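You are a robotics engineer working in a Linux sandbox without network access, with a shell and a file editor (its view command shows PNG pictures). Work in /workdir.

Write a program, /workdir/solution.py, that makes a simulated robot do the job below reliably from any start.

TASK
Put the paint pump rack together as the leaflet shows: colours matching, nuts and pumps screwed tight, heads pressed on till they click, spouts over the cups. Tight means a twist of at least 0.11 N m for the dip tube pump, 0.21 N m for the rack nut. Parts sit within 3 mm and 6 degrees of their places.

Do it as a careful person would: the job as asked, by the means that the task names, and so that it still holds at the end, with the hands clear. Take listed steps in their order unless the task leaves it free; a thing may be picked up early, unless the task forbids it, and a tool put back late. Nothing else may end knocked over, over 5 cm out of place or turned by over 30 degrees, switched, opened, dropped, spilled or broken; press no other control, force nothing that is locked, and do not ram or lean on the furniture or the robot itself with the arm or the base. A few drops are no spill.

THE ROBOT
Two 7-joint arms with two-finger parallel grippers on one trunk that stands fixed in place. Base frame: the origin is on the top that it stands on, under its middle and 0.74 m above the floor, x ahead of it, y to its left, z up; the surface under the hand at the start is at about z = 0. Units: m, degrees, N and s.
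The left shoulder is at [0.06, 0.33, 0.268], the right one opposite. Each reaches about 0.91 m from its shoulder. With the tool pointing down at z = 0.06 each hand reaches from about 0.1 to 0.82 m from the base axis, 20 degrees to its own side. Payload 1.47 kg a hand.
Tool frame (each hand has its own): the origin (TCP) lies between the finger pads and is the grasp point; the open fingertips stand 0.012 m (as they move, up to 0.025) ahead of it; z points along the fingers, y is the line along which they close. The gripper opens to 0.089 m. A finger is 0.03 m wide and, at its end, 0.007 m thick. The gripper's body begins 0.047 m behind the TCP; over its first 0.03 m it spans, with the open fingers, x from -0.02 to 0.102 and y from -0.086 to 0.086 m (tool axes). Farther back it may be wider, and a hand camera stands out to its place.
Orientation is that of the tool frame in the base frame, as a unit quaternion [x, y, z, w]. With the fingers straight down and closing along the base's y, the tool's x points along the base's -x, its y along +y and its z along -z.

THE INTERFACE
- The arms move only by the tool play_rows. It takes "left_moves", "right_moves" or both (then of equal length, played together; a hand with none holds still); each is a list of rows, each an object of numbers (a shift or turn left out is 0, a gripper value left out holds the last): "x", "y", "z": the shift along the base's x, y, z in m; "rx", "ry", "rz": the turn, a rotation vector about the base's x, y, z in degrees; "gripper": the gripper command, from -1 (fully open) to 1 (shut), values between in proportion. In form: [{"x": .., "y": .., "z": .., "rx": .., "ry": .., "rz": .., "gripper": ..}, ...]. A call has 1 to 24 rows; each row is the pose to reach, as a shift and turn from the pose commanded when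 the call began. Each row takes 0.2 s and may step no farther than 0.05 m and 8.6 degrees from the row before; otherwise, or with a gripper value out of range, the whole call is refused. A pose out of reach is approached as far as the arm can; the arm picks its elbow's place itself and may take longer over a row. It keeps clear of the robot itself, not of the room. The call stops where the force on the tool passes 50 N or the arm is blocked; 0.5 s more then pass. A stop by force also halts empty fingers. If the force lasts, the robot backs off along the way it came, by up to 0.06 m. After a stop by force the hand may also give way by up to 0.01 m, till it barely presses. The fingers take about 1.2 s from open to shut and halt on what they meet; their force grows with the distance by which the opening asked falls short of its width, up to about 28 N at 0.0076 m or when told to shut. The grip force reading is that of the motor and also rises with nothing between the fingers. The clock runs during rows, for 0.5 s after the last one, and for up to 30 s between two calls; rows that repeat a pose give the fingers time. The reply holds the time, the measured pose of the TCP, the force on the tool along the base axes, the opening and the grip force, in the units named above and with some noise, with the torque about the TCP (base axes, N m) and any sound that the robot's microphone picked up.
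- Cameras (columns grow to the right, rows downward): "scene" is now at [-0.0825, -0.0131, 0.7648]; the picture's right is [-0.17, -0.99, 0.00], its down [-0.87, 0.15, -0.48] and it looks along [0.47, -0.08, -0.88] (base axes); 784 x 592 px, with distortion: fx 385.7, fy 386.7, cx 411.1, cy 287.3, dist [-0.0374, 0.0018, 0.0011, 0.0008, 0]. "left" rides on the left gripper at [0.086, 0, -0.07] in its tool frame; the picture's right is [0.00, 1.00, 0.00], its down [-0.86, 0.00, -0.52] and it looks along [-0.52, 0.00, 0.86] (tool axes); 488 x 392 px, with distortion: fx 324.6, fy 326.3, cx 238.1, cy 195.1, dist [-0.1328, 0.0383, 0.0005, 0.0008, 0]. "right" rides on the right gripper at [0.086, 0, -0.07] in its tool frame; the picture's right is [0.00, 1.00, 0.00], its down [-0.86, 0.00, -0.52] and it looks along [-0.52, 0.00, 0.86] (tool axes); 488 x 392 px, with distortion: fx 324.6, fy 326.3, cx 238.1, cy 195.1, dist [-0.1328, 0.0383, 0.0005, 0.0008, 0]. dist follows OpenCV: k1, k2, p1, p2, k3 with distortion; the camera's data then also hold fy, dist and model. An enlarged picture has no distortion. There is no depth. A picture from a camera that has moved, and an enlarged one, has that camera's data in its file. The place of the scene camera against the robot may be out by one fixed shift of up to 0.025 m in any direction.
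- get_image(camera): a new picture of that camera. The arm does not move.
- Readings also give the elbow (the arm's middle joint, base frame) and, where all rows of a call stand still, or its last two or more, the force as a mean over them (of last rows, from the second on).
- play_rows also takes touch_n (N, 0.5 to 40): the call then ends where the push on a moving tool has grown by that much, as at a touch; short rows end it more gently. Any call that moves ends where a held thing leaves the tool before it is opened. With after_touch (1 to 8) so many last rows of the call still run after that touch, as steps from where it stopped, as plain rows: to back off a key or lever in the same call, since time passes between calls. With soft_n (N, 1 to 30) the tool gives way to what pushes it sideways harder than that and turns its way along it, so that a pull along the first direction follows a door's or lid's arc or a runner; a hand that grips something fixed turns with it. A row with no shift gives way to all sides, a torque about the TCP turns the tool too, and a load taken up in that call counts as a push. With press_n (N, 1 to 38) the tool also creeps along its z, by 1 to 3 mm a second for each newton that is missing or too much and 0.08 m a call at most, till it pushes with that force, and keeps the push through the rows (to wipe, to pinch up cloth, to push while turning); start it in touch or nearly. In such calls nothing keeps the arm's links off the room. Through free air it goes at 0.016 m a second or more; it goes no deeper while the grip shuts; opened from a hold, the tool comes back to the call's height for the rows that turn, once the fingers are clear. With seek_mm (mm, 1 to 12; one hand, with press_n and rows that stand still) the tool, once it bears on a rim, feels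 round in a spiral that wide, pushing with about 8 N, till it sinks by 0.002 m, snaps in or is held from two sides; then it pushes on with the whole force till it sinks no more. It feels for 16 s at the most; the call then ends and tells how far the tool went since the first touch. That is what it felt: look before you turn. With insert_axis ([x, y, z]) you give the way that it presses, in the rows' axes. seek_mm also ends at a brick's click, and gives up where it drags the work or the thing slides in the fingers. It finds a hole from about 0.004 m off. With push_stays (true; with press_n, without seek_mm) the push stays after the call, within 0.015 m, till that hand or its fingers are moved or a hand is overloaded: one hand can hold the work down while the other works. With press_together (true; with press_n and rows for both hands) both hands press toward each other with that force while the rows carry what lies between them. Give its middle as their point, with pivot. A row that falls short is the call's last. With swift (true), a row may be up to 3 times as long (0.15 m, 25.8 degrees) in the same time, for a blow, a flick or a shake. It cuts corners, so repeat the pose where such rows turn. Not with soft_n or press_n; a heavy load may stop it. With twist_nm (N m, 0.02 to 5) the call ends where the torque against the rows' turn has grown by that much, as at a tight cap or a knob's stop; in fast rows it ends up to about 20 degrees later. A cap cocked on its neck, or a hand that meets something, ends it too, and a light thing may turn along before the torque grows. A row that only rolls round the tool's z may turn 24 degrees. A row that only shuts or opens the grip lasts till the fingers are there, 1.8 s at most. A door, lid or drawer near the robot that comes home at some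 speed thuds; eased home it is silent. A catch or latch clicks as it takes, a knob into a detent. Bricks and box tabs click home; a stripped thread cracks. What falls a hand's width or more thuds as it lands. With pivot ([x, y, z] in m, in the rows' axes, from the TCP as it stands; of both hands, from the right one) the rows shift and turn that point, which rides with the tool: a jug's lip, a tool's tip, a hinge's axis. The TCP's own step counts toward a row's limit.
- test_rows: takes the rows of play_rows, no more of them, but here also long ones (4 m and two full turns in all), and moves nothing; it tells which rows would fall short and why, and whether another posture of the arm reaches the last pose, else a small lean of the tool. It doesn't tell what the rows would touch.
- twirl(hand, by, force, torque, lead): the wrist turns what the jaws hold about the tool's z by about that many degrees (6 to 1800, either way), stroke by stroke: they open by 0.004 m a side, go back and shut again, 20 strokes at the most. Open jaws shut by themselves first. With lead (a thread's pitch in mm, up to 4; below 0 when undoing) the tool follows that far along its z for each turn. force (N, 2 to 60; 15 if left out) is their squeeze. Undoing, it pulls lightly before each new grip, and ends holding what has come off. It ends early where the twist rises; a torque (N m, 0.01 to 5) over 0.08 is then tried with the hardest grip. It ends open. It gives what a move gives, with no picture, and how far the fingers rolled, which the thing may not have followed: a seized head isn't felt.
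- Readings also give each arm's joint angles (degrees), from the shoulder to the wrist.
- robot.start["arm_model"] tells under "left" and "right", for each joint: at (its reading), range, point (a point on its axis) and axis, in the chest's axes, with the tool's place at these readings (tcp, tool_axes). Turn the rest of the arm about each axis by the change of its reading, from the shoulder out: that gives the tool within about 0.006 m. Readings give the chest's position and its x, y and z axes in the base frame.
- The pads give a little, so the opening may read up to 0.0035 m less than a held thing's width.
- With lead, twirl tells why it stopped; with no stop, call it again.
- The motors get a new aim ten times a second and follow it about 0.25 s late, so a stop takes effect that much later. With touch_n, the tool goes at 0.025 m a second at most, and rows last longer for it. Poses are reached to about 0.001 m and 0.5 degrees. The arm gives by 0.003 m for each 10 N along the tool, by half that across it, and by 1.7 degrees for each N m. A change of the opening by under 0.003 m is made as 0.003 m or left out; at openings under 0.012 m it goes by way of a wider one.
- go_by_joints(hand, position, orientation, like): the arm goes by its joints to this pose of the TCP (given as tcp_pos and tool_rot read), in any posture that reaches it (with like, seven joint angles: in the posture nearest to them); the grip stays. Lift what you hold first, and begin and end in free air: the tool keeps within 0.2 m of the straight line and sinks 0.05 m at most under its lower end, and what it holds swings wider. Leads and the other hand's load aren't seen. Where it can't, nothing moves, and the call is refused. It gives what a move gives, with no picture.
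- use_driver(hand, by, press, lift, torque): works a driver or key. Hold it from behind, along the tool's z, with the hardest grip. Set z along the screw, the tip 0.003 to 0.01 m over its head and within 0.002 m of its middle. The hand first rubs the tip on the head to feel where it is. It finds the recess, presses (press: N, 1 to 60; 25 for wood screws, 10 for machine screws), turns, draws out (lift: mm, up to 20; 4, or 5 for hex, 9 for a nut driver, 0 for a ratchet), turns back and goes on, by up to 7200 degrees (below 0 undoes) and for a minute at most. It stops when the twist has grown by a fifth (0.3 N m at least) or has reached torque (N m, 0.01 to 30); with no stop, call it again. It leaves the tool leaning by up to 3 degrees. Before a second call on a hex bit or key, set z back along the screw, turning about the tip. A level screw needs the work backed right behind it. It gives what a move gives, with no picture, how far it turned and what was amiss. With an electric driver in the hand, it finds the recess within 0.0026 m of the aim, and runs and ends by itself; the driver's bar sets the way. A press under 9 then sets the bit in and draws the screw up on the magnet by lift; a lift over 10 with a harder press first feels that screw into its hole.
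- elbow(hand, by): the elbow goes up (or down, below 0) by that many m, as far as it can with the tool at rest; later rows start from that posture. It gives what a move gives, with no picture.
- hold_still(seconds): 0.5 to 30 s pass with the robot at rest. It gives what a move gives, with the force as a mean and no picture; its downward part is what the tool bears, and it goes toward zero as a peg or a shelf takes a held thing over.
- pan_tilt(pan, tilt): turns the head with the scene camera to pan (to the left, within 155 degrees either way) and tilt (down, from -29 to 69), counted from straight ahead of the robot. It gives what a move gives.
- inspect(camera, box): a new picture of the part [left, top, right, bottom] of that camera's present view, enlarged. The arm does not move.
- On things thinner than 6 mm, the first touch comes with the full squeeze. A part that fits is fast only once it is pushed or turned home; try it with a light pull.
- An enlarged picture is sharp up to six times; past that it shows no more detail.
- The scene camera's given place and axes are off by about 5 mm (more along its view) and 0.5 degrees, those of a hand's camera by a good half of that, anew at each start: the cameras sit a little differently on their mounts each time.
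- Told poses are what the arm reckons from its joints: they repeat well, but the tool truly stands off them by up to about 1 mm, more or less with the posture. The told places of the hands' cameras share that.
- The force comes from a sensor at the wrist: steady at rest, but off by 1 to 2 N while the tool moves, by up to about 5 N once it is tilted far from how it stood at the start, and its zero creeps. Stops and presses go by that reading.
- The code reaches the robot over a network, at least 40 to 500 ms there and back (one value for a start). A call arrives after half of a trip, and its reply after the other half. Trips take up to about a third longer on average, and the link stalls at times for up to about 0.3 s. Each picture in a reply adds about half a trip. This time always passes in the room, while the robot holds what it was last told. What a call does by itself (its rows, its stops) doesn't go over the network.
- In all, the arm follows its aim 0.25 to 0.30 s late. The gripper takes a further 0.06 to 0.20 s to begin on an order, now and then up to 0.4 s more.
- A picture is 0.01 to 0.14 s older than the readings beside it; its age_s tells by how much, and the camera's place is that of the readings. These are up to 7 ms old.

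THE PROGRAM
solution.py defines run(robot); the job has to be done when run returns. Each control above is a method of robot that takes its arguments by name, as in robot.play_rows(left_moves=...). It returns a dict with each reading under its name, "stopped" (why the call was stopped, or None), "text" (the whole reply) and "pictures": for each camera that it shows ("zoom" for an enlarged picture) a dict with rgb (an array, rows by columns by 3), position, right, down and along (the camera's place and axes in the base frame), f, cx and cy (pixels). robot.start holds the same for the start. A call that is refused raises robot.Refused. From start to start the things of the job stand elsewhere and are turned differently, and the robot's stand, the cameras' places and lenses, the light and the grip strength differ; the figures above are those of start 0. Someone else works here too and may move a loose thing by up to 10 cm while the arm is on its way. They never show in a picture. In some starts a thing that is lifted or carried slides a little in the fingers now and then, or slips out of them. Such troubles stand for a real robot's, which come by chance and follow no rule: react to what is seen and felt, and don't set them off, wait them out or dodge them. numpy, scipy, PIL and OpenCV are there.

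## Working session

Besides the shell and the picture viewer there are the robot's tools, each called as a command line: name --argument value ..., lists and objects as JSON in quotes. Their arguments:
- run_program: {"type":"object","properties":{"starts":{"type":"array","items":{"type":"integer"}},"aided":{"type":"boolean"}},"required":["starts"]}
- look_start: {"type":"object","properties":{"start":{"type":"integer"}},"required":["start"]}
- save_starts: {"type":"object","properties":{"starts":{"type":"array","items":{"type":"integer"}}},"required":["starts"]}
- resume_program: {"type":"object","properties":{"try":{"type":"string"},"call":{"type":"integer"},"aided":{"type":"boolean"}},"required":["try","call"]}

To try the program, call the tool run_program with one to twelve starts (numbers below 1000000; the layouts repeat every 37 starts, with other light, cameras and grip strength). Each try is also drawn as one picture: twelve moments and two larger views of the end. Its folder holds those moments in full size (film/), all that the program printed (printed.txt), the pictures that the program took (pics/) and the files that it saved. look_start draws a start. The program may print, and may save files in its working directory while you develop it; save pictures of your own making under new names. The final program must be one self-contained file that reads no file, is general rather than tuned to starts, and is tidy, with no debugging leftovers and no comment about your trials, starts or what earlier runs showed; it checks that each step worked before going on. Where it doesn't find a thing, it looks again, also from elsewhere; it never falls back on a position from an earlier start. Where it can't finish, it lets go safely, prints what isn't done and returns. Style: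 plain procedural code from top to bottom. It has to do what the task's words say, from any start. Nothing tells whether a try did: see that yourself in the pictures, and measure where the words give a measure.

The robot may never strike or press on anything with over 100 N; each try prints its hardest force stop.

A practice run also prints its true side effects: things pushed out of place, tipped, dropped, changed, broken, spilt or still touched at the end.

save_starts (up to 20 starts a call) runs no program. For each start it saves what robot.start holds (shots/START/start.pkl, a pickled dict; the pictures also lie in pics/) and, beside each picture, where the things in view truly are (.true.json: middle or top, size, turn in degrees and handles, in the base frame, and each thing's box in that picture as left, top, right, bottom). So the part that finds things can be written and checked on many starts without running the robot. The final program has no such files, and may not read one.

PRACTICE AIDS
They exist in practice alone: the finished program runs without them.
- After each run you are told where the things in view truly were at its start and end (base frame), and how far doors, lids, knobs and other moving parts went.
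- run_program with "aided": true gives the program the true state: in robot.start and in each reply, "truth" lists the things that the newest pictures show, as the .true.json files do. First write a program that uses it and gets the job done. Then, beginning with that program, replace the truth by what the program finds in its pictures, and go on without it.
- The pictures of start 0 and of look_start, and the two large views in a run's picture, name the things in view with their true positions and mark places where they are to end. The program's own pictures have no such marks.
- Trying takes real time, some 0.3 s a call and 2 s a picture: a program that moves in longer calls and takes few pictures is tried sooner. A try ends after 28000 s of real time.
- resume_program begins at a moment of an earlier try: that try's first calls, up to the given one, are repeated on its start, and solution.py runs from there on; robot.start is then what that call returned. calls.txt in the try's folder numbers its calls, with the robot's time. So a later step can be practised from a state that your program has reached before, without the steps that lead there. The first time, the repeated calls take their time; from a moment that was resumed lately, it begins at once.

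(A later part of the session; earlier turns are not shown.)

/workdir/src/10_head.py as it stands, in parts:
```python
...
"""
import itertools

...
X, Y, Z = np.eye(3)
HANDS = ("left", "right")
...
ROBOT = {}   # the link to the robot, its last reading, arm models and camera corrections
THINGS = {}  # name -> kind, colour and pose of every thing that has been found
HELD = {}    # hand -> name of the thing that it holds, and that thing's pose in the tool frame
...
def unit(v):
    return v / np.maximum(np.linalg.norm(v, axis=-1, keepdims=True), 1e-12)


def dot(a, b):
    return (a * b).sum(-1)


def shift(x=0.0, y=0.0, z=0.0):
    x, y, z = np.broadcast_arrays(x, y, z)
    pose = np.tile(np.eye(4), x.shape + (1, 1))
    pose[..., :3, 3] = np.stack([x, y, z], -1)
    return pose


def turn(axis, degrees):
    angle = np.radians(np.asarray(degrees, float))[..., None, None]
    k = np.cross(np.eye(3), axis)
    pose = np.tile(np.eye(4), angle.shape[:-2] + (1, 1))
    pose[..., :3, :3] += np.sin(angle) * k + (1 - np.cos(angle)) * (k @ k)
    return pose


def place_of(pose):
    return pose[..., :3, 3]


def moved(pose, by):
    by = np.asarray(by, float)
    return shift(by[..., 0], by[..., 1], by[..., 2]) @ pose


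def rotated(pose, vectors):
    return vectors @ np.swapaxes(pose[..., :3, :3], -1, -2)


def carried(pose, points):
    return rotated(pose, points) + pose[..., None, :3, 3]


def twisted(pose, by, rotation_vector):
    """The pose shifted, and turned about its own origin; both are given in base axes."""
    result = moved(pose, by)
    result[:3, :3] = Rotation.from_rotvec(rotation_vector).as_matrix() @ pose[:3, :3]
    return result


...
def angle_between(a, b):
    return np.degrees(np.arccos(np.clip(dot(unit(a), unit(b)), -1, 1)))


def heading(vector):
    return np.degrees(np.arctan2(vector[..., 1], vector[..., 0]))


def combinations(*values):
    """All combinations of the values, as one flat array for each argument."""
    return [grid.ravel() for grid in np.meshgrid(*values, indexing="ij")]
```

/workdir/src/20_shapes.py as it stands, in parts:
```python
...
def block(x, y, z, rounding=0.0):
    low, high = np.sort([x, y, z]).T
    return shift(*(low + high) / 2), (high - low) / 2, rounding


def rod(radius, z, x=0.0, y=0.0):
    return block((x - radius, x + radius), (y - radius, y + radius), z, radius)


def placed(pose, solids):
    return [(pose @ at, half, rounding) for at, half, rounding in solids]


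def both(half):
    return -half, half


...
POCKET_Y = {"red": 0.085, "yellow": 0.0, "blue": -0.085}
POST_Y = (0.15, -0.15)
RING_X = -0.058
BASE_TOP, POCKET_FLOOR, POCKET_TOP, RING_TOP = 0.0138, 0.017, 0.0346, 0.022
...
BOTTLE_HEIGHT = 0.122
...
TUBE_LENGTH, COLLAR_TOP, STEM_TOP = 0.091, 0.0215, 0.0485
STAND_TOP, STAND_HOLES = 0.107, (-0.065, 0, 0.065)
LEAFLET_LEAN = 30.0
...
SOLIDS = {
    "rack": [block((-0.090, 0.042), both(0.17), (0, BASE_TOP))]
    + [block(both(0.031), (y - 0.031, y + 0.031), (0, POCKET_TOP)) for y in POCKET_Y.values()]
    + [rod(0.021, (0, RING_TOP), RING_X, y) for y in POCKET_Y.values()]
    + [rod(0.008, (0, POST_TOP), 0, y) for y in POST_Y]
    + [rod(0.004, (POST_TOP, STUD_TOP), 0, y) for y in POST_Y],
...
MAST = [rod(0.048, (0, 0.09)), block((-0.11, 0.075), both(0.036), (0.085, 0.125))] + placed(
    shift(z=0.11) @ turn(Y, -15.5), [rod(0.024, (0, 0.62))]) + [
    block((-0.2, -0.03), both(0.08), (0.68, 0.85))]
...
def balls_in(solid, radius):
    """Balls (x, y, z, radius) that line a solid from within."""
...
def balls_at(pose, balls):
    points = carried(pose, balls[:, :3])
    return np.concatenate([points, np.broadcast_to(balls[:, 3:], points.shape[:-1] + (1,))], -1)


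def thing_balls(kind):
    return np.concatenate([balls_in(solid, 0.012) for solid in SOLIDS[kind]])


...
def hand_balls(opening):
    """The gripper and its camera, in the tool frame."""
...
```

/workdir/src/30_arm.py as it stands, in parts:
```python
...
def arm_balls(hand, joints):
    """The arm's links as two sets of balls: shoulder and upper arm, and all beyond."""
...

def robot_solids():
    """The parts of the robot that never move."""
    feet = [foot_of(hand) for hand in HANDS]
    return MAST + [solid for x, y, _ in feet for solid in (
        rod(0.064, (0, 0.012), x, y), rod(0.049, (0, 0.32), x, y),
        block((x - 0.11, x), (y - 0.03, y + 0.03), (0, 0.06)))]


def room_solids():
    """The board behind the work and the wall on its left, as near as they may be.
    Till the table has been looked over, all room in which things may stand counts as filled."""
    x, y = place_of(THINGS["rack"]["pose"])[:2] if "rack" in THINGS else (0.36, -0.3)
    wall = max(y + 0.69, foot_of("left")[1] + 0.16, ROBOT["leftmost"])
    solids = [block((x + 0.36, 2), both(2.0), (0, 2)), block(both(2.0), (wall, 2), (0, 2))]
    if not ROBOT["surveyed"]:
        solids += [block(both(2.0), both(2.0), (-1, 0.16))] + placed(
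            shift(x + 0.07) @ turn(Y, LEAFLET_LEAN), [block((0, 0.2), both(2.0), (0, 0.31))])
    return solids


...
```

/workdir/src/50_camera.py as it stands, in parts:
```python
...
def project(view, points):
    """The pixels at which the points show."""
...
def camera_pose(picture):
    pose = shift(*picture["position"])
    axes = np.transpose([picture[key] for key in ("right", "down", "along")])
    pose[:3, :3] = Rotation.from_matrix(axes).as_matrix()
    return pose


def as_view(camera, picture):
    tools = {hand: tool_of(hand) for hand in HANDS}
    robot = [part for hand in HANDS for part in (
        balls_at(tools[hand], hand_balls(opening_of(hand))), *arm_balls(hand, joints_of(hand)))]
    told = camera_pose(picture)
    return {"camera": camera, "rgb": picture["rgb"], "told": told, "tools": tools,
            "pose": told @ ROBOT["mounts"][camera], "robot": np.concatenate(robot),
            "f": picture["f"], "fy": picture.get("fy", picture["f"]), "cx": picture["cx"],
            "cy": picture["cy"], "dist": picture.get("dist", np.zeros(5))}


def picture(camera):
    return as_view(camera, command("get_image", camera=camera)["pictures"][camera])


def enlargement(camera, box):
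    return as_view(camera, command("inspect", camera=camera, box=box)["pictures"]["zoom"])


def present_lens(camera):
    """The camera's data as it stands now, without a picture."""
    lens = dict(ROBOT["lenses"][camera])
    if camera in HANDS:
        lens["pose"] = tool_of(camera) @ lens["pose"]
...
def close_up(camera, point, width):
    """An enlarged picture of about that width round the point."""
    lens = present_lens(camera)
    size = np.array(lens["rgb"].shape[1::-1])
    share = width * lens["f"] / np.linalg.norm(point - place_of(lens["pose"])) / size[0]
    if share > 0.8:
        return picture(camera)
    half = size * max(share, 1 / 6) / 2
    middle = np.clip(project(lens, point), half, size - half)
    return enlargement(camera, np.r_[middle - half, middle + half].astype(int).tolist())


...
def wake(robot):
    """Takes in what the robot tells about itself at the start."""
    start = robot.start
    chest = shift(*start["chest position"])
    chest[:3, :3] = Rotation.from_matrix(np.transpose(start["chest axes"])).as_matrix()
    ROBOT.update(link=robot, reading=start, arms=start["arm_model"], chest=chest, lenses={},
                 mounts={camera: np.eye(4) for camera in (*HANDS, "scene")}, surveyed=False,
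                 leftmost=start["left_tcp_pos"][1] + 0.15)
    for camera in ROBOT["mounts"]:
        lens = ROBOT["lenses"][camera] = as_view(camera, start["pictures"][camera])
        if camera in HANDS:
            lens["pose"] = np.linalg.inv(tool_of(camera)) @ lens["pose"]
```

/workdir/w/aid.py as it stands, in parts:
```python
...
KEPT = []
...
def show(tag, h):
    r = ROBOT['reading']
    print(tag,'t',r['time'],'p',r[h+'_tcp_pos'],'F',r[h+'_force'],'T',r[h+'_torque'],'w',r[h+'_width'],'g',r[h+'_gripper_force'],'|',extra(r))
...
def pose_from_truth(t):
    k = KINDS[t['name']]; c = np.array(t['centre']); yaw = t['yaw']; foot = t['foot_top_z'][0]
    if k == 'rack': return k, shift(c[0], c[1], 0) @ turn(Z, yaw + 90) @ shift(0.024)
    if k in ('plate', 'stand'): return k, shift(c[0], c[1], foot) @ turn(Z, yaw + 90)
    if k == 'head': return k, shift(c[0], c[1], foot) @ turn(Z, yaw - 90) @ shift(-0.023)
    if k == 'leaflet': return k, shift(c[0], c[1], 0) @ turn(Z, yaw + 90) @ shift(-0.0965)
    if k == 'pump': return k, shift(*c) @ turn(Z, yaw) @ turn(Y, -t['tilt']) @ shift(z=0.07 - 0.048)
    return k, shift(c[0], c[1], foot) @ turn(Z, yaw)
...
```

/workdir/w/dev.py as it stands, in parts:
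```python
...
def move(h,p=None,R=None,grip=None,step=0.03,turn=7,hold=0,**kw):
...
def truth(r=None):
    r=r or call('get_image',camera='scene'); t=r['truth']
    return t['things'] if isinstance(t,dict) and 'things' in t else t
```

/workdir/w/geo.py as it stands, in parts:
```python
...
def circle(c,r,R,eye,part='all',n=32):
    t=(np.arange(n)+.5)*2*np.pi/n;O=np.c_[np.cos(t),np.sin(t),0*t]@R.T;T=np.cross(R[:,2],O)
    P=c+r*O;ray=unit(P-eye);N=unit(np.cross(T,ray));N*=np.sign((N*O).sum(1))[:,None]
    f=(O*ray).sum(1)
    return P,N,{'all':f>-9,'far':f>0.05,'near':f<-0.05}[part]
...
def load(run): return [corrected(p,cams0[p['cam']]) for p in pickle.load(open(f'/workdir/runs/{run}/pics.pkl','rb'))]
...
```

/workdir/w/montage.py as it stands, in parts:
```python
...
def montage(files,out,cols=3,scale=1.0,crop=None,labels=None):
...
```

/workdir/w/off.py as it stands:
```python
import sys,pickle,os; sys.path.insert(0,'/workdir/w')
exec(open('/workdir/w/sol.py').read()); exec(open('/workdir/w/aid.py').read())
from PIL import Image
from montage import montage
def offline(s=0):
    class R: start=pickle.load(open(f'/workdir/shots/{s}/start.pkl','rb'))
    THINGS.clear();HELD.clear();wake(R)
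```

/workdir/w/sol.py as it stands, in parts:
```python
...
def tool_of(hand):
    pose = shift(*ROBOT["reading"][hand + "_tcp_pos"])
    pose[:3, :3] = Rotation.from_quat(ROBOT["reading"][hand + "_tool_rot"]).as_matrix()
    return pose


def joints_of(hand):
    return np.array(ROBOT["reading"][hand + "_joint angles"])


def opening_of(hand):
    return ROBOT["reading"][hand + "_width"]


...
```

View /workdir/w/m.png

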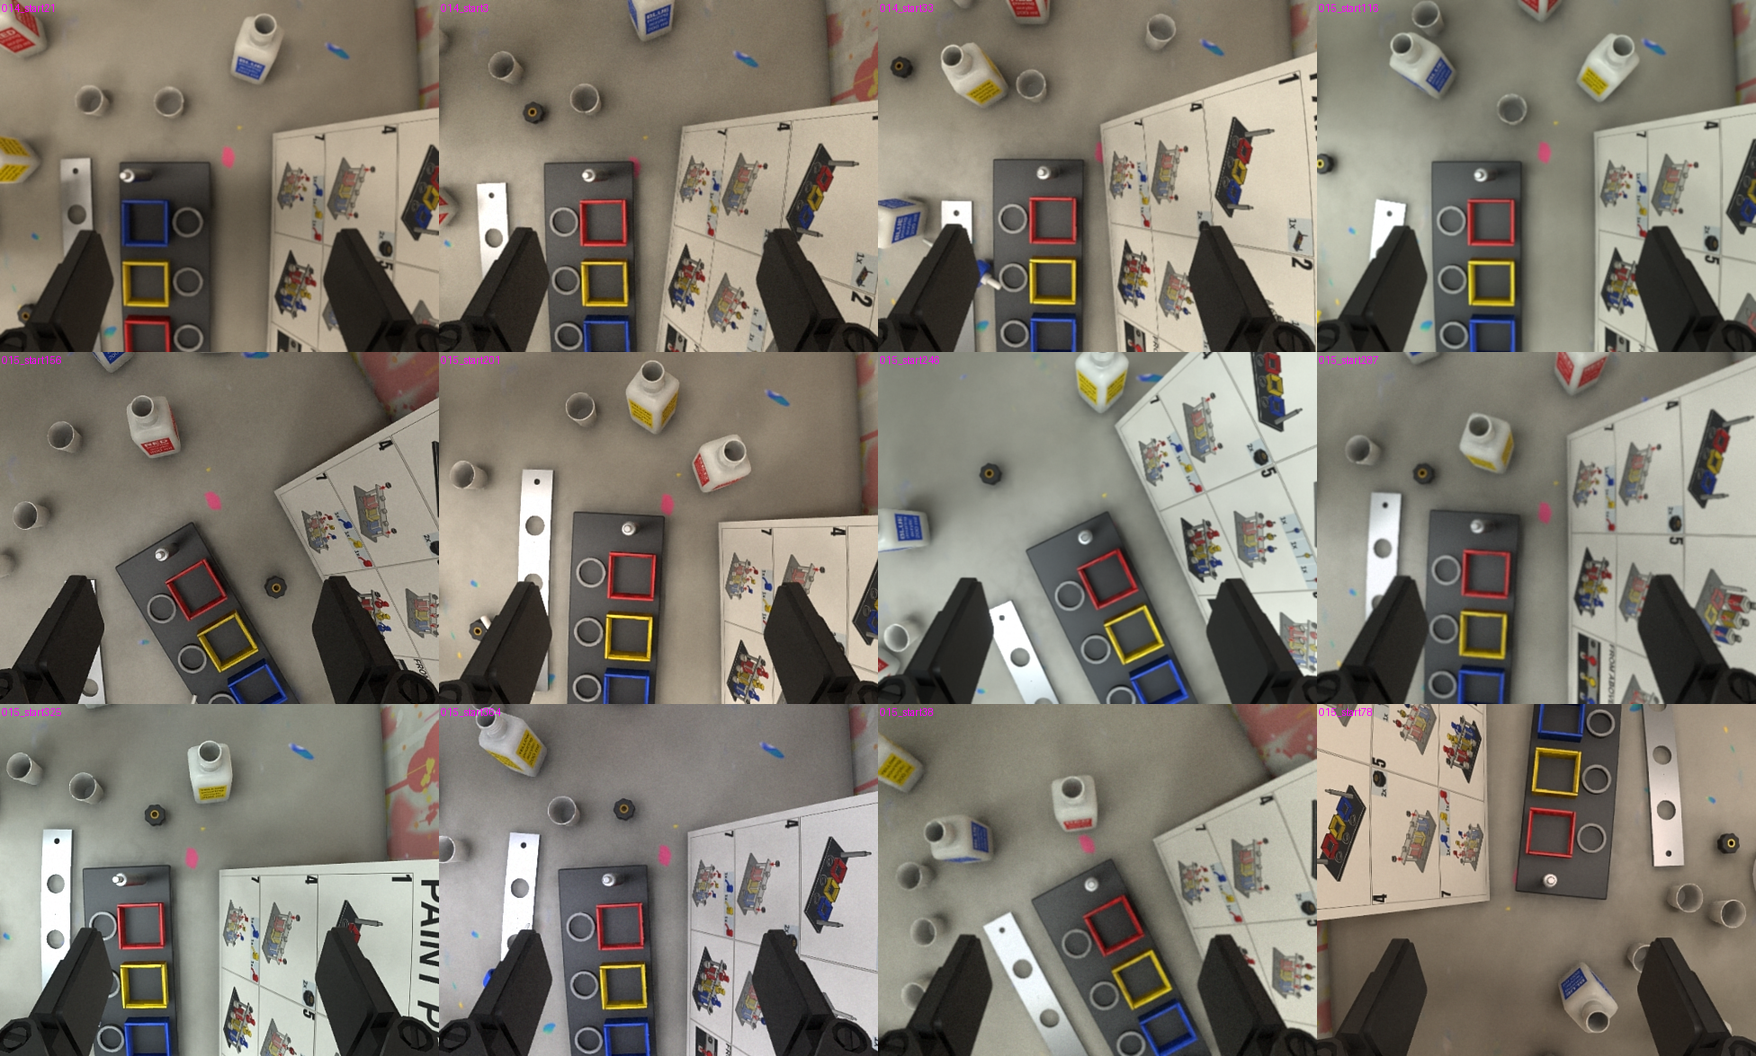

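```bash
cd /workdir; cat > src/25_looks.py <<'E'
# ---------------------------------------------------------------- looks
# An outline is a table of points on edges. An edge shows where just one of its two faces is
# turned to the eye; its tint says how its inner side differs in colour from its outer one.
# An edge with a radius stands for the flank of a round body, and lies on that body's axis.

TINTS = {"any": (0, 0, 0), "light": (0.58, 0.58, 0.58), "dark": (-0.58, -0.58, -0.58),
         "red": (0.8, -0.4, -0.4), "yellow": (0.4, 0.4, -0.8), "blue": (-0.6, -0.2, 0.8),
         "wood": (0.7, 0, -0.7)}
NONE = np.zeros(3)


def edge_rows(points, tangents, face, other, out, tint, radius=0.0, slope=0.0):
    columns = np.broadcast_arrays(points, tangents, face, other, out, TINTS[tint])
    return np.column_stack([*columns, radius * np.ones(len(points)), np.full(len(points), slope)])


def ring(radius, z, tint, role="mark", x=0.0, y=0.0, count=24):
    """A circle round z: a mark on a top face, or the rim or the foot of a round body."""
    out = rotated(turn(Z, (np.arange(count) + 0.5) * 360 / count), X[None])[:, 0]
    face, other = {"mark": (Z, NONE), "rim": (Z, out), "foot": (-Z, out)}[role]
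    return edge_rows((x, y, z) + radius * out, np.cross(Z, out), face, other, out, tint)


def flanks(start, end, radii, tint, count=6):
    start, end = np.array(start, float), np.array(end, float)
    slope = (radii[1] - radii[0]) / np.linalg.norm(end - start)
    return np.concatenate([
        edge_rows(np.linspace(start, end, count), unit(end - start), Z + X, -Z - X, NONE, tint,
                  side * np.linspace(*radii, count), slope) for side in (1, -1)])


def box_edges(solid, tint, spacing, marks=()):
    """A block's outline; the edges round the faces named in marks show as printed lines."""
    at, half, rounding = solid
    rows = []
    for a, b in itertools.combinations([*np.eye(3), *-np.eye(3)], 2):
        tangent = np.cross(a, b)
        if not tangent.any():
            continue
        length = np.abs(tangent) @ half
        steps = np.linspace(-0.8, 0.8, max(round(2 * length / spacing), 2))[:, None] * length
        radius = rounding * abs(tangent[2])
        points = carried(at, (a + b) * (half - radius) + steps * tangent)
        marked = [face for face in marks if max(face @ a, face @ b) > 0]
        if marks and not marked:
            continue
        faces = (marked[0], NONE, a + b - marked[0]) if marked else (a, b, a + b)
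        rows.append(edge_rows(points, *rotated(at, np.array([tangent, *faces])), tint, radius))
    return np.concatenate(rows)


def patch(tint, x, y, z, normal=NONE):
    """Points at which a thing shows a colour; without a normal they show from all sides."""
    return tint, np.stack(combinations(x, y, z), -1), normal


def looks_of(kind, colour):
    """A thing's outline and its patches of colour."""
    if kind == "rack":
        edges = [box_edges(block((-0.089, 0.041), both(0.1692), (0, BASE_TOP)), "dark", 0.02)]
        patches = [patch("dark", (-0.07, -0.03, 0.02), (-0.13, -0.042, 0.042, 0.13), BASE_TOP, Z)]
        for tint, y in POCKET_Y.items():
            pocket = box_edges(block(both(0.0311), (y - 0.0311, y + 0.0311),
                                     (BASE_TOP, POCKET_TOP)), tint, 0.01)
            edges += [pocket[pocket[:, 2] > BASE_TOP + 0.002],
                      ring(0.0208, RING_TOP, "light", "rim", RING_X, y, 20)]
            patches += [patch(tint, both(0.029), (y - 0.015, y + 0.015), POCKET_TOP - 0.002),
                        patch(tint, both(0.015), (y - 0.029, y + 0.029), POCKET_TOP - 0.002)]
        edges += [flanks((0, y, 0.05), (0, y, 0.108), (0.008, 0.008), "any") for y in POST_Y]
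    elif kind == "bottle":
        label = (0.022, 0.078)
        edges = [ring(0.0128, BOTTLE_HEIGHT, "light", "rim"), ring(0.0108, BOTTLE_HEIGHT, "dark"),
                 box_edges(block(both(0.026), both(0.018), label), colour, 0.012, (X, -X)),
                 box_edges(block(both(0.018), both(0.026), label), colour, 0.012, (Y, -Y))]
        body = box_edges(block(both(0.026), both(0.026), (0, 0.094), 0.005), "any", 0.012)
        edges.append(body[body[:, 2] < 0.09])
        patches = [patch(colour, *np.where(side[:2, None], 0.026 * side[:2, None], both(0.014)),
                         (0.028, 0.045, 0.072), side) for side in (X, -X, Y, -Y)]
    elif kind == "plate":
        sides = box_edges(SOLIDS["plate"][0], "any", 0.012)
        edges = [box_edges(SOLIDS["plate"][0], "any", 0.012, (Z,)), sides[sides[:, 2] < 0.001]]
        edges += [ring(0.015, 0.008, "any", y=y, count=16) for y in POCKET_Y.values()]
        edges += [ring(0.0045, 0.008, "any", y=y, count=10) for y in POST_Y]
        patches = []
    elif kind == "nut":
        edges = [ring(0.006, 0.02, "yellow"), ring(0.0148, 0.019, "dark", "rim", count=20),
                 ring(0.0148, 0.0065, "dark", "foot", count=12),
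                 flanks(0.008 * Z, 0.017 * Z, (0.0152, 0.0152), "dark", 3)]
        patches = [patch("dark", both(0.0075), both(0.0075), 0.02, Z)]
    elif kind == "pump":
        edges = [flanks(0.002 * Z, 0.014 * Z, (0.019, 0.019), colour),
                 ring(0.0183, 0, colour, "foot", count=16),
                 ring(0.0168, COLLAR_TOP - 0.001, colour, "rim", count=16),
                 flanks(-0.019 * Z, -0.004 * Z, (0.008, 0.008), "light", 4),
                 flanks(-0.029 * Z, -0.022 * Z, (0.0038, 0.007), "light", 2),
                 flanks(-0.088 * Z, -0.033 * Z, (0.0027, 0.0027), "light", 10),
                 flanks(0.03 * Z, 0.045 * Z, (0.0045, 0.0045), "light", 4),
                 ring(0.0035, STEM_TOP - 0.0003, "light", "rim", count=6),
                 ring(0.002, -TUBE_LENGTH, "light", "foot", count=4)]
        patches = [patch(colour, both(0.01), both(0.01), (0.007, 0.014))]
    elif kind == "cup":
        edges = [ring(0.0197, 0.04, "light", "rim"), ring(0.0188, 0.04, "dark"),
                 flanks(0.006 * Z, 0.035 * Z, (0.0157, 0.0192), "any", 4),
                 ring(0.015, 0, "any", "foot", count=12)]
        patches = []
    elif kind == "head":
        edges = [ring(0.0147, 0.0252, colour, "rim"), ring(0.0129, 0, colour, "foot", count=16),
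                 flanks(0.002 * Z, 0.013 * Z, (0.0129, 0.0129), colour, 3),
                 flanks((0.02, 0, 0.0193), (0.049, 0, 0.0193), (0.0039, 0.0039), colour, 8)]
        patches = [patch(colour, both(0.007), both(0.007), 0.025),
                   patch(colour, (0.025, 0.035, 0.045, 0.052), 0, 0.0193)]
    elif kind == "stand":
        edges = [box_edges(SOLIDS["stand"][0], "wood", 0.02),
                 box_edges(SOLIDS["stand"][1], "any", 0.015, (Z,))]
        edges += [ring(0.009, STAND_TOP, "any", y=y, count=10) for y in STAND_HOLES]
        patches = [patch("wood", both(0.017), np.linspace(-0.1, 0.1, 6), STAND_TOP, Z)]
    else:
        sheet = placed(turn(Y, LEAFLET_LEAN), [block((0, 0.001), both(0.21), (0.002, 0.299))])
        edges, patches = [box_edges(sheet[0], "light", 0.015, (-X,))], []
    return np.concatenate(edges), patches


def outline(rows, eye):
    """The outline's points as seen from the eye, their outward normals, and which of them show."""
    points, tangent, face, other, out = (rows[:, i:i + 3] for i in range(0, 15, 3))
    radius, slope = rows[:, 18:19], rows[:, 19:]
    sight = eye[..., None, :] - points
    along = dot(sight, tangent)[..., None]
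    square = sight - along * tangent
    far = np.maximum(np.linalg.norm(square, axis=-1, keepdims=True), 1e-6)
    side = np.cross(tangent, square / far)
    side *= np.sign(dot(side, out)[..., None] + 1e-6 * radius)
    lean = np.clip((np.abs(radius) + slope * along) / far, -1, 1)
    normals = lean * square / far + np.sqrt(1 - lean ** 2) * side
    sight = unit(sight)
    shows = np.where(other.any(1), (dot(sight, face) > 0) != (dot(sight, other) > 0),
                     dot(sight, face) > 0.2) & (np.abs(lean[..., 0]) < 0.8)
    return points + np.abs(radius) * normals, unit(normals - slope * tangent), shows
E
cat > src/60_see.py <<'E'
# ---------------------------------------------------------------- seeing

# What gives a thing away from above: a circle's height, radius and colour, and where it lies.
SIGNS = {"rack": (POCKET_TOP, 0.03, "yellow", [0]), "bottle": (BOTTLE_HEIGHT, 0.012, None, [0]),
         "plate": (0.008, 0.015, None, [*POCKET_Y.values()]), "nut": (0.019, 0.0148, "dark", [0]),
         "cup": (0.04, 0.0193, None, [0]), "head": (0.025, 0.0147, "own", [0]),
         "pump": (0.021, 0.016, "own", [0]), "stand": (STAND_TOP, 0.009, "wood", STAND_HOLES)}
SYMMETRY = {"bottle": 90, "plate": 180, "stand": 180, "nut": 0, "cup": 0}


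def sample(image, pixels):
    flat = pixels.reshape(-1, 2).astype(np.float32)
    table = np.resize(flat, (len(flat) // 1000 + 1, 1000, 2))
    values = cv2.remap(image, table, None, cv2.INTER_LINEAR, borderMode=cv2.BORDER_REPLICATE)
    return values.reshape(-1, *image.shape[2:])[:len(flat)].reshape(
        pixels.shape[:-1] + image.shape[2:])


def ramp(values, low, high):
    return np.clip((values - low) / (high - low), 0, 1)


def colour_share(rgb, tint):
    """How well colours, given as parts of the table's brightness, agree with a tint."""
    r, g, b = np.moveaxis(rgb + 0.05, -1, 0)
    if tint == "red":
        return ramp(r / np.maximum(g, b), 1.35, 1.8)
    if tint == "blue":
        return ramp(b / np.maximum(r, g), 1.15, 1.5)
    if tint == "yellow":
        return ramp(g / b, 1.5, 2.0) * ramp(r / g, 1.45, 1.3)
    if tint == "wood":
        return ramp(r / b, 1.15, 1.3) * ramp(r / g, 1.5, 1.35)
    return ramp((r + g + b) / 3, 0.85, 0.6)


def edge_field(image, blur):
    """Where edges run: their normals with the angle doubled, so that both signs count alike."""
    image = np.log(cv2.GaussianBlur(image, (0, 0), 0.7) + 0.25)
    dx, dy = (cv2.Sobel(image, -1, i, 1 - i, scale=1 / 8) for i in (1, 0))
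    xx, yy, xy = (cv2.transform(a * b, np.ones((1, 3))) for a, b in ((dx, dx), (dy, dy), (dx, dy)))
    field = np.dstack([xx - yy, 2 * xy]) / (xx + yy + 0.001)[..., None]
    return cv2.GaussianBlur(field, (0, 0), blur) * np.float32(np.hypot(1, blur / 1.8))


def cover(view, without=(), extra=None):
    """Notes, for each pixel, the distance beyond which the robot or a known thing hides all."""
    balls = [view["robot"]] + [balls_at(pose_in(view, name), thing_balls(thing["kind"]))
                               for name, thing in THINGS.items() if name not in without]
    balls = np.concatenate(balls + ([] if extra is None else [extra]))
    local = (balls[:, :3] - place_of(view["pose"])) @ view["pose"][:3, :3]
    depths = np.linalg.norm(local, axis=1)
    ahead = np.flatnonzero((local[:, 2] > 0.45 * depths) & (depths > balls[:, 3] + 0.03))
    balls, depths, along = balls[ahead], depths[ahead], local[ahead, 2]
    pixels = np.round(project(view, balls[:, :3]) / 2).astype(int)
    sizes = (np.maximum(balls[:, 3], 0.0045) * view["f"] / along / 2).astype(int)
    hides = np.full(np.array(view["image"].shape[:2]) // 2 + 1, np.inf, np.float32)
    depths = depths + balls[:, 3] + 0.006
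    for i in np.argsort(-depths):
        cv2.circle(hides, pixels[i].tolist(), int(sizes[i]), float(depths[i]), -1)
    view["hides"] = hides


def in_sight(view, points, pixels):
    limit = np.array(view["image"].shape[1::-1]) - 3
    inside = ((pixels > 2) & (pixels < limit)).all(-1)
    column, row = np.moveaxis((np.clip(pixels, 0, limit) / 2 + 0.5).astype(int), -1, 0)
    ray = points - place_of(view["pose"])
    far = np.linalg.norm(ray, axis=-1)
    return inside & (far < view["hides"][row, column]) & (ray @ view["pose"][:3, 2] > 0.5 * far)


def agreement(thing, poses, views, slack):
    """How well the pictures bear out each pose of the thing, from 0 to 1, and how many
    pictures' worth of it they show. Edges may be off by the slack."""
    rows, patches = looks_of(thing["kind"], thing["colour"])
    edges, colours = np.zeros((2, 2, len(poses)))
    for view in views:
        eye = place_of(view["pose"])
        ray = place_of(poses) - eye
        near = np.flatnonzero(angle_between(ray, view["pose"][:3, 2]) < 62)
        if not len(near):
            continue
        local = np.einsum("nij,ni->nj", poses[near, :3, :3], -ray[near])
        points, normals, shows = outline(rows, local)
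        points, normals = carried(poses[near], points), rotated(poses[near], normals)
        pixels = project(view, points)
        shows &= in_sight(view, points, pixels)
        if not shows.any():
            continue
        u, v = unit(project(view, points[shows] + 0.001 * np.cross(
            normals[shows], unit(points[shows] - eye))) - pixels[shows]).T
        blur = np.hypot(0.5, slack * view["f"] / np.median(np.linalg.norm(ray[near], axis=1)))
        field = sample(edge_field(view["image"], blur), pixels[shows])
        values = np.zeros(shows.shape)
        values[shows] = np.clip(field[:, 0] * (v * v - u * u) - field[:, 1] * 2 * u * v, -1, 1)
        edges[:, near] += values.sum(1), shows.sum(1)
        for tint, points, normal in patches:
            shows = dot(unit(local[:, None] - points), normal) > 0.2 * normal.any() - 1e-6
            points = carried(poses[near], points)
            pixels = project(view, points)
            shows &= in_sight(view, points - 0.012 * unit(points - eye), pixels)
            values = colour_share(sample(view["image"], pixels), tint)
            colours[:, near] += (values * shows).sum(1), shows.sum(1)
    scores = edges[0] / (edges[1] + 0.1 * len(rows))
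    if patches:
        scores *= 0.2 + 0.8 * ramp(colours[0] / (colours[1] + 0.5), 0, 0.8)
    return scores, edges[1] / (0.6 * len(rows))


def spots_of(thing, views, area, count):
    """The likeliest places of a thing's sign within the area, from the pictures laid flat."""
    height, radius, tint, _ = SIGNS[thing["kind"]]
    tint = thing["colour"] if tint == "own" else tint
    cell = 0.0015
    xs, ys = (np.arange(low, high, 4 * cell) for low, high in area)
    points = np.stack(combinations(xs, ys, height), -1).reshape(len(xs), len(ys), 3)
    size = (4 * len(ys), 4 * len(xs))
    sums = np.zeros((*size[::-1], 4), np.float32)
    for view in views:
        pixels = project(view, points)
        shows = cv2.resize(np.float32(in_sight(view, points, pixels)), size)
        if shows.any():
            dense = cell * view["f"] / (place_of(view["pose"])[2] - height)
            image = cv2.GaussianBlur(view["image"], (0, 0), 0.3 * max(dense, 1))
            flat = cv2.remap(image, cv2.resize(np.float32(pixels), size), None, cv2.INTER_LINEAR)
            share = colour_share(flat, tint) if tint else 0 * shows
            sums += np.dstack([edge_field(flat, 0.7), share, shows > 0]) * shows[..., None]
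    means = sums[..., :3] / (sums[..., 3:] + 0.5)
    down, across = np.mgrid[-24:25, -24:25] * cell
    band = np.exp(-((np.hypot(down, across) - radius) / cell) ** 2)
    disc = np.hypot(down, across) < max(radius, 0.014)
    doubled = 2 * np.arctan2(down, across)
    kernels = (band * np.cos(doubled) / band.sum(), band * np.sin(doubled) / band.sum(),
               disc / disc.sum())
    scores = sum(cv2.filter2D(means[..., i], -1, kernels[i]) for i in range(3))
    peaks = np.argwhere((scores == cv2.dilate(scores, np.ones((11, 11)))) & (scores > 0.08))
    peaks = peaks[np.argsort(-scores[tuple(peaks.T)])[:count]]
    return np.c_[(peaks - 1.5) * cell + (xs[0], ys[0]), np.zeros(len(peaks))]


def stances(kind):
    """The poses that a thing may have about the place of its sign."""
    if kind == "pump":
        x, y, yaw, tilt = combinations(*[(-0.004, 0, 0.004)] * 2, range(0, 360, 5), (83, 90))
        return shift(x, y, 0.021) @ turn(Z, yaw) @ turn(Y, tilt) @ shift(z=-0.01)
    step = {"rack": 3, "plate": 1.5, "stand": 3}.get(kind, 6)
    yaw, y = combinations(np.arange(0, SYMMETRY.get(kind, 360) + 0.1, step), SIGNS[kind][3])
    return turn(Z, yaw) @ shift(y=y)


def find_edges(view, points, normals, tints, reach):
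    """How far along its normal each point's edge lies, how strong it is, and a pixel's size."""
    pixel = np.median(np.linalg.norm(points - place_of(view["pose"]), axis=1)) / view["f"]
    count = int(2 * reach / pixel) + 5
    steps = np.arange(-count, count + 1) * pixel / 2
    profiles = sample(view["image"],
                      project(view, points[:, None] + steps[:, None] * normals[:, None]))
    change = (profiles[:, :-3] - profiles[:, 3:]) / (profiles.mean(1, keepdims=True) + 0.25)
    strength = np.where(tints.any(1)[:, None], dot(change, tints[:, None]),
                        np.linalg.norm(change, axis=2))
    steps = (steps[:-3] + steps[3:]) / 2
    nearness = np.exp(-0.5 * (steps / max(reach, pixel)) ** 2)
    best = (strength * nearness)[:, 1:-1].argmax(1) + 1
    before, peak, after = (strength[np.arange(len(points)), best + i] for i in (-1, 0, 1))
    between = np.clip((before - after) / np.minimum(2 * (before + after) - 4 * peak, -1e-6), -1, 1)
    return steps[best] + between * pixel / 2, peak, pixel


def fit(thing, pose, views, doubt, reach=0.004, frame=None, calibrate=False):
    """Lays the thing's outline on the pictures' edges. The doubt gives the pose's spread, as
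    three shifts and three turns in the frame, by default the thing's place with base axes.
    Returns the pose and the spread that is left in its place. May also correct the cameras."""
    rows, _ = looks_of(thing["kind"], thing["colour"])
    frame = shift(*place_of(pose)) if frame is None else frame
    cameras = list(ROBOT["mounts"]) if calibrate else []
    spreads = np.concatenate(
        [doubt[:3], np.radians(doubt[3:])]
        + [[0.02 if camera == "scene" else 0.004] * 3 + [0.006] * 3 for camera in cameras]
        + [[0.0012 if view["camera"] == "scene" else 0.0004] * 3 for view in views]) + 1e-7
    total = np.zeros(len(spreads))
    first = 6 + 6 * len(cameras)
    for reach in np.geomspace(reach, 0.0006, 7):
        matrix, pull = np.diag(spreads ** -2.0), -total / spreads ** 2
        for i, view in enumerate(views):
            own = slice(first + 3 * i, first + 3 * i + 3)
            lens = dict(view, pose=moved(view["pose"], total[own]))
            eye = place_of(lens["pose"])
            points, normals, shows = outline(rows, (eye - place_of(pose)) @ pose[:3, :3])
            points, normals = carried(pose, points), rotated(pose, normals)
            shows &= in_sight(lens, points, project(lens, points))
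            if shows.sum() < 6:
                continue
            points, normals = points[shows], normals[shows]
            offsets, strength, pixel = find_edges(lens, points, normals, rows[shows, 15:18], reach)
            slopes = np.zeros((len(points), len(spreads)))
            slopes[:, :3] = normals @ frame[:3, :3]
            slopes[:, 3:6] = np.cross(points - place_of(frame), normals) @ frame[:3, :3]
            slopes[:, own] = -normals
            if calibrate:
                j = 6 + 6 * cameras.index(view["camera"])
                slopes[:, j:j + 3] = -normals @ lens["pose"][:3, :3]
                slopes[:, j + 3:j + 6] = -np.cross(points - eye, normals) @ lens["pose"][:3, :3]
            noise = np.hypot(0.4 * pixel, 0.0003)
            weights = ramp(strength, 0.03, 0.12) / noise ** 2
            weights /= (1 + (offsets / max(reach / 2, 1.5 * noise)) ** 2) ** 2
            matrix += slopes.T @ (slopes * weights[:, None])
            pull += slopes.T @ (weights * offsets)
        step = np.linalg.solve(matrix, pull)
        total += step
        pose = frame @ twisted(np.eye(4), step[:3], step[3:6]) @ np.linalg.inv(frame) @ pose
        for camera, (by, spin) in zip(cameras, step[6:first].reshape(-1, 2, 3)):
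            remount(camera, ROBOT["mounts"][camera] @ twisted(np.eye(4), by, spin), views)
    return pose, np.sqrt(np.linalg.eigvalsh(np.linalg.inv(matrix)[:3, :3])[-1])


def remount(camera, correction, views):
    ROBOT["mounts"][camera] = correction
    for view in views:
        if view["camera"] == camera:
            view["pose"] = view["told"] @ correction


def fit_lying(thing, pose, views, reach=0.004):
    """Fits a thing that rests on the table; only a pump may lie aslant."""
    if thing["kind"] == "pump":
        collar = shift(*carried(pose, 0.01 * Z[None])[0])
        return fit(thing, pose, views, (0.01, 0.01, 0.004, 8, 8, 8), reach, collar)[0]
    return fit(thing, pose, views, (0.01, 0.01, 0, 0, 0, 8), reach)[0]


def candidates(thing, views, area, count):
    """Poses at which the thing may rest within the area, with their scores, the best first."""
    if thing["kind"] == "leaflet":
        x, y, yaw = combinations(np.arange(0.06, 0.3, 0.01), np.arange(-0.2, 0.2, 0.01),
                                 range(-12, 13, 3))
        groups = [moved(shift(x, y) @ turn(Z, yaw), place_of(THINGS["rack"]["pose"]))]
        slack = 0.005
    else:
        groups = [moved(stances(thing["kind"]), spot)
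                  for spot in spots_of(thing, views, area, count)]
        slack = 0.002
    if thing["kind"] == "pump" and "stand" in THINGS:
        yaw, tilt, z = combinations(range(0, 360, 30), (0, 6, 12), (0.002, 0.008, 0.016))
        groups += [THINGS["stand"]["pose"] @ shift(0, y, STAND_TOP) @ turn(Z, yaw) @ turn(Y, tilt)
                   @ shift(z=z) for y in STAND_HOLES]
    if not groups:
        return []
    scores, _ = agreement(thing, np.concatenate(groups), views, slack)
    parts = np.split(scores, np.cumsum([len(group) for group in groups])[:-1])
    poses = np.array([fit_lying(thing, group[part.argmax()], views, 2 * slack)
                      if part.max() > 0.4 * scores.max() else group[part.argmax()]
                      for group, part in zip(groups, parts)])
    scores, _ = agreement(thing, poses, views, 0.0006)
    return [(scores[i], poses[i]) for i in np.argsort(-scores)]
E
python3 - <<'E'
s=open('/workdir/src/50_camera.py').read()
a=s.index('def as_view'); b=s.index('def picture')
s=s[:a]+'''def as_view(camera, picture):
    tools = {hand: tool_of(hand) for hand in HANDS}
    robot = [part for hand in HANDS for part in (
        balls_at(tools[hand], hand_balls(opening_of(hand))), *arm_balls(hand, joints_of(hand)))]
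    robot += [balls_in(solid, 0.03) for solid in MAST[:-1] + feet_solids()]
    told = camera_pose(picture)
    image = picture["rgb"] / ROBOT["white"][camera]
    return {"camera": camera, "image": np.float32(image / np.percentile(image.mean(2), 60)),
            "told": told, "pose": told @ ROBOT["mounts"][camera], "tools": tools,
            "held": dict(HELD), "robot": np.concatenate(robot),
            "f": picture["f"], "fy": picture.get("fy", picture["f"]), "cx": picture["cx"],
            "cy": picture["cy"], "dist": picture.get("dist", np.zeros(5))}


def pose_in(view, name):
    """Where a thing was when the picture was taken."""
    for hand, (held, hold) in view["held"].items():
        if held == name:
            return view["tools"][hand] @ hold
    return THINGS[name]["pose"]


'''+s[b:]
s=s.replace('lens["rgb"].shape','lens["image"].shape')
s=s.replace('''surveyed=False,
                 leftmost=start["left_tcp_pos"][1] + 0.15)
    for camera in ROBOT["mounts"]:
''','''white={},
                 surveyed=False, leftmost=start["left_tcp_pos"][1] + 0.15)
    for camera in ROBOT["mounts"]:
        rgb = start["pictures"][camera]["rgb"].reshape(-1, 3) + 1.0
        rgb = rgb[rgb.sum(1) > np.median(rgb.sum(1))]
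        ROBOT["white"][camera] = np.median(rgb / rgb.sum(1, keepdims=True), 0)
''')
open('/workdir/src/50_camera.py','w').write(s)
s=open('/workdir/src/30_arm.py').read()
a=s.index('def robot_solids'); b=s.index('def room_solids')
s=s[:a]+'''def feet_solids():
    return [solid for x, y, _ in map(foot_of, HANDS) for solid in (
        rod(0.064, (0, 0.012), x, y), rod(0.049, (0, 0.32), x, y),
        block((x - 0.11, x), (y - 0.03, y + 0.03), (0, 0.06)))]


def robot_solids():
    """The parts of the robot that never move."""
    return MAST + feet_solids()


'''+s[b:]
open('/workdir/src/30_arm.py','w').write(s)
s=open('/workdir/src/20_shapes.py').read()
s=s.replace('def thing_balls','@functools.cache\ndef thing_balls')
open('/workdir/src/20_shapes.py','w').write(s)
s=open('/workdir/src/25_looks.py').read()
s=s.replace('def looks_of','@functools.cache\ndef looks_of')
open('/workdir/src/25_looks.py','w').write(s)
s=open('/workdir/src/10_head.py').read()
s=s.replace('import itertools','import functools\nimport itertools')
open('/workdir/src/10_head.py','w').write(s)
E
cat >> w/aid.py <<'E'
_as_view = as_view
def as_view(camera, picture):
    v = _as_view(camera, picture); v['rgb'] = picture['rgb']; return v
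def keep(view, tag=''):
    v = {k: x for k, x in view.items() if k not in ('image', 'hides')}; v['tag'] = tag; KEPT.append(v); return view
def revive(v):
    v = dict(v); image = v['rgb'] / ROBOT['white'][v['camera']]
    v['image'] = np.float32(image / np.percentile(image.mean(2), 60))
    if 'held' not in v:
        v['held'] = {}; v['robot'] = np.concatenate([v['robot']] + [balls_in(solid, 0.03) for solid in MAST[:-1] + feet_solids()])
    return v
def overlay(view, items, scale=1.0, gamma=1.0):
    I = cv2.resize(view['rgb'], None, fx=scale, fy=scale, interpolation=cv2.INTER_CUBIC)
    for thing, pose in items:
        rows, _ = looks_of(thing['kind'], thing['colour'])
        p, n, sh = outline(rows, (place_of(view['pose']) - place_of(pose)) @ pose[:3, :3]); p = carried(pose, p); uv = project(view, p)
        vis = in_sight(view, p, uv) if 'hides' in view else sh
        for u, ok in zip((uv[sh] + .5) * scale - .5, vis[sh]):
            if np.abs(u).max() < 5000: cv2.circle(I, (int(u[0] * 8), int(u[1] * 8)), 6, (0, 255, 0) if ok else (255, 0, 255), -1, cv2.LINE_AA, 3)
    return I
E
cat >> w/off.py <<'E'
import glob
def survey_data(d):
    TR,start=pickle.load(open(d+'/truth.pkl','rb'))
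    class R: pass
    R.start=start;THINGS.clear();HELD.clear();wake(R)
    return TR,[revive(v) for v in pickle.load(open(d+'/pics.pkl','rb'))]
def sheet(ims,cols,scale=1,labels=None): montage([Image.fromarray(i) for i in ims],'/workdir/w/m.png',cols,scale,labels=labels)
E
python3 w/build.py; cat > w/t1.py <<'E'
from off import *
for d in sorted(glob.glob('/workdir/runs/01[45]_*')):
    TR,V=survey_data(d);t=time.time()
    rack=dict(kind='rack',colour=None);cover(V[0])
    c=candidates(rack,V[:1],((0.1,0.7),(-0.55,0.55)),12)
    tp=pose_from_truth([t for t in TR if t['name']=='pump rack base'][0])[1]
    print(d[-10:],[round(s,2) for s,p in c[:4]],(place_of(c[0][1])-place_of(tp))*1e3,round(heading(c[0][1][:3,0])-heading(tp[:3,0]),1),round(time.time()-t,1))
E
python3 w/t1.py
```

```text
1061 lines
14_start21 [np.float64(0.68), np.float64(0.18), np.float64(0.16), np.float64(0.13)] [2.3961 8.1963 0.    ] -0.0 0.4
014_start3 [np.float64(0.63), np.float64(0.2), np.float64(0.19), np.float64(0.12)] [ 3.85   13.2851  0.    ] -0.6 0.3
14_start33 [np.float64(0.55), np.float64(0.18), np.float64(0.13), np.float64(0.12)] [-2.5392  5.6239  0.    ] -0.4 0.3
5_start116 [np.float64(0.6), np.float64(0.2), np.float64(0.13), np.float64(0.12)] [30.0716 -2.7947  0.    ] 0.1 0.3
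5_start156 [np.float64(0.58), np.float64(0.43), np.float64(0.19), np.float64(0.15)] [  5.5427 -20.8998   0.    ] 0.5 0.3
5_start201 [np.float64(0.61), np.float64(0.21), np.float64(0.14), np.float64(0.13)] [28.0472 -4.3913  0.    ] 0.3 0.3
5_start246 [np.float64(0.62), np.float64(0.19), np.float64(0.15), np.float64(0.11)] [ 7.6255 -1.6183  0.    ] 0.8 0.3
5_start287 [np.float64(0.67), np.float64(0.17), np.float64(0.12), np.float64(0.09)] [ 1.6824 11.1969 -0.    ] 0.9 0.3
5_start325 [np.float64(0.54), np.float64(0.19), np.float64(0.18), np.float64(0.14)] [33.2326 -3.0012  0.    ] -0.1 0.3
5_start364 [np.float64(0.57), np.float64(0.19), np.float64(0.18), np.float64(0.18)] [ 3.7797 -6.7023  0.    ] 1.0 0.3
15_start38 [np.float64(0.55), np.float64(0.31), np.float64(0.2), np.float64(0.12)] [21.5332 -3.5867  0.    ] -0.3 0.3
15_start78 [np.float64(0.61), np.float64(0.15), np.float64(0.14), np.float64(0.12)] [ 8.5127 20.8564  0.    ] 0.1 0.3
```

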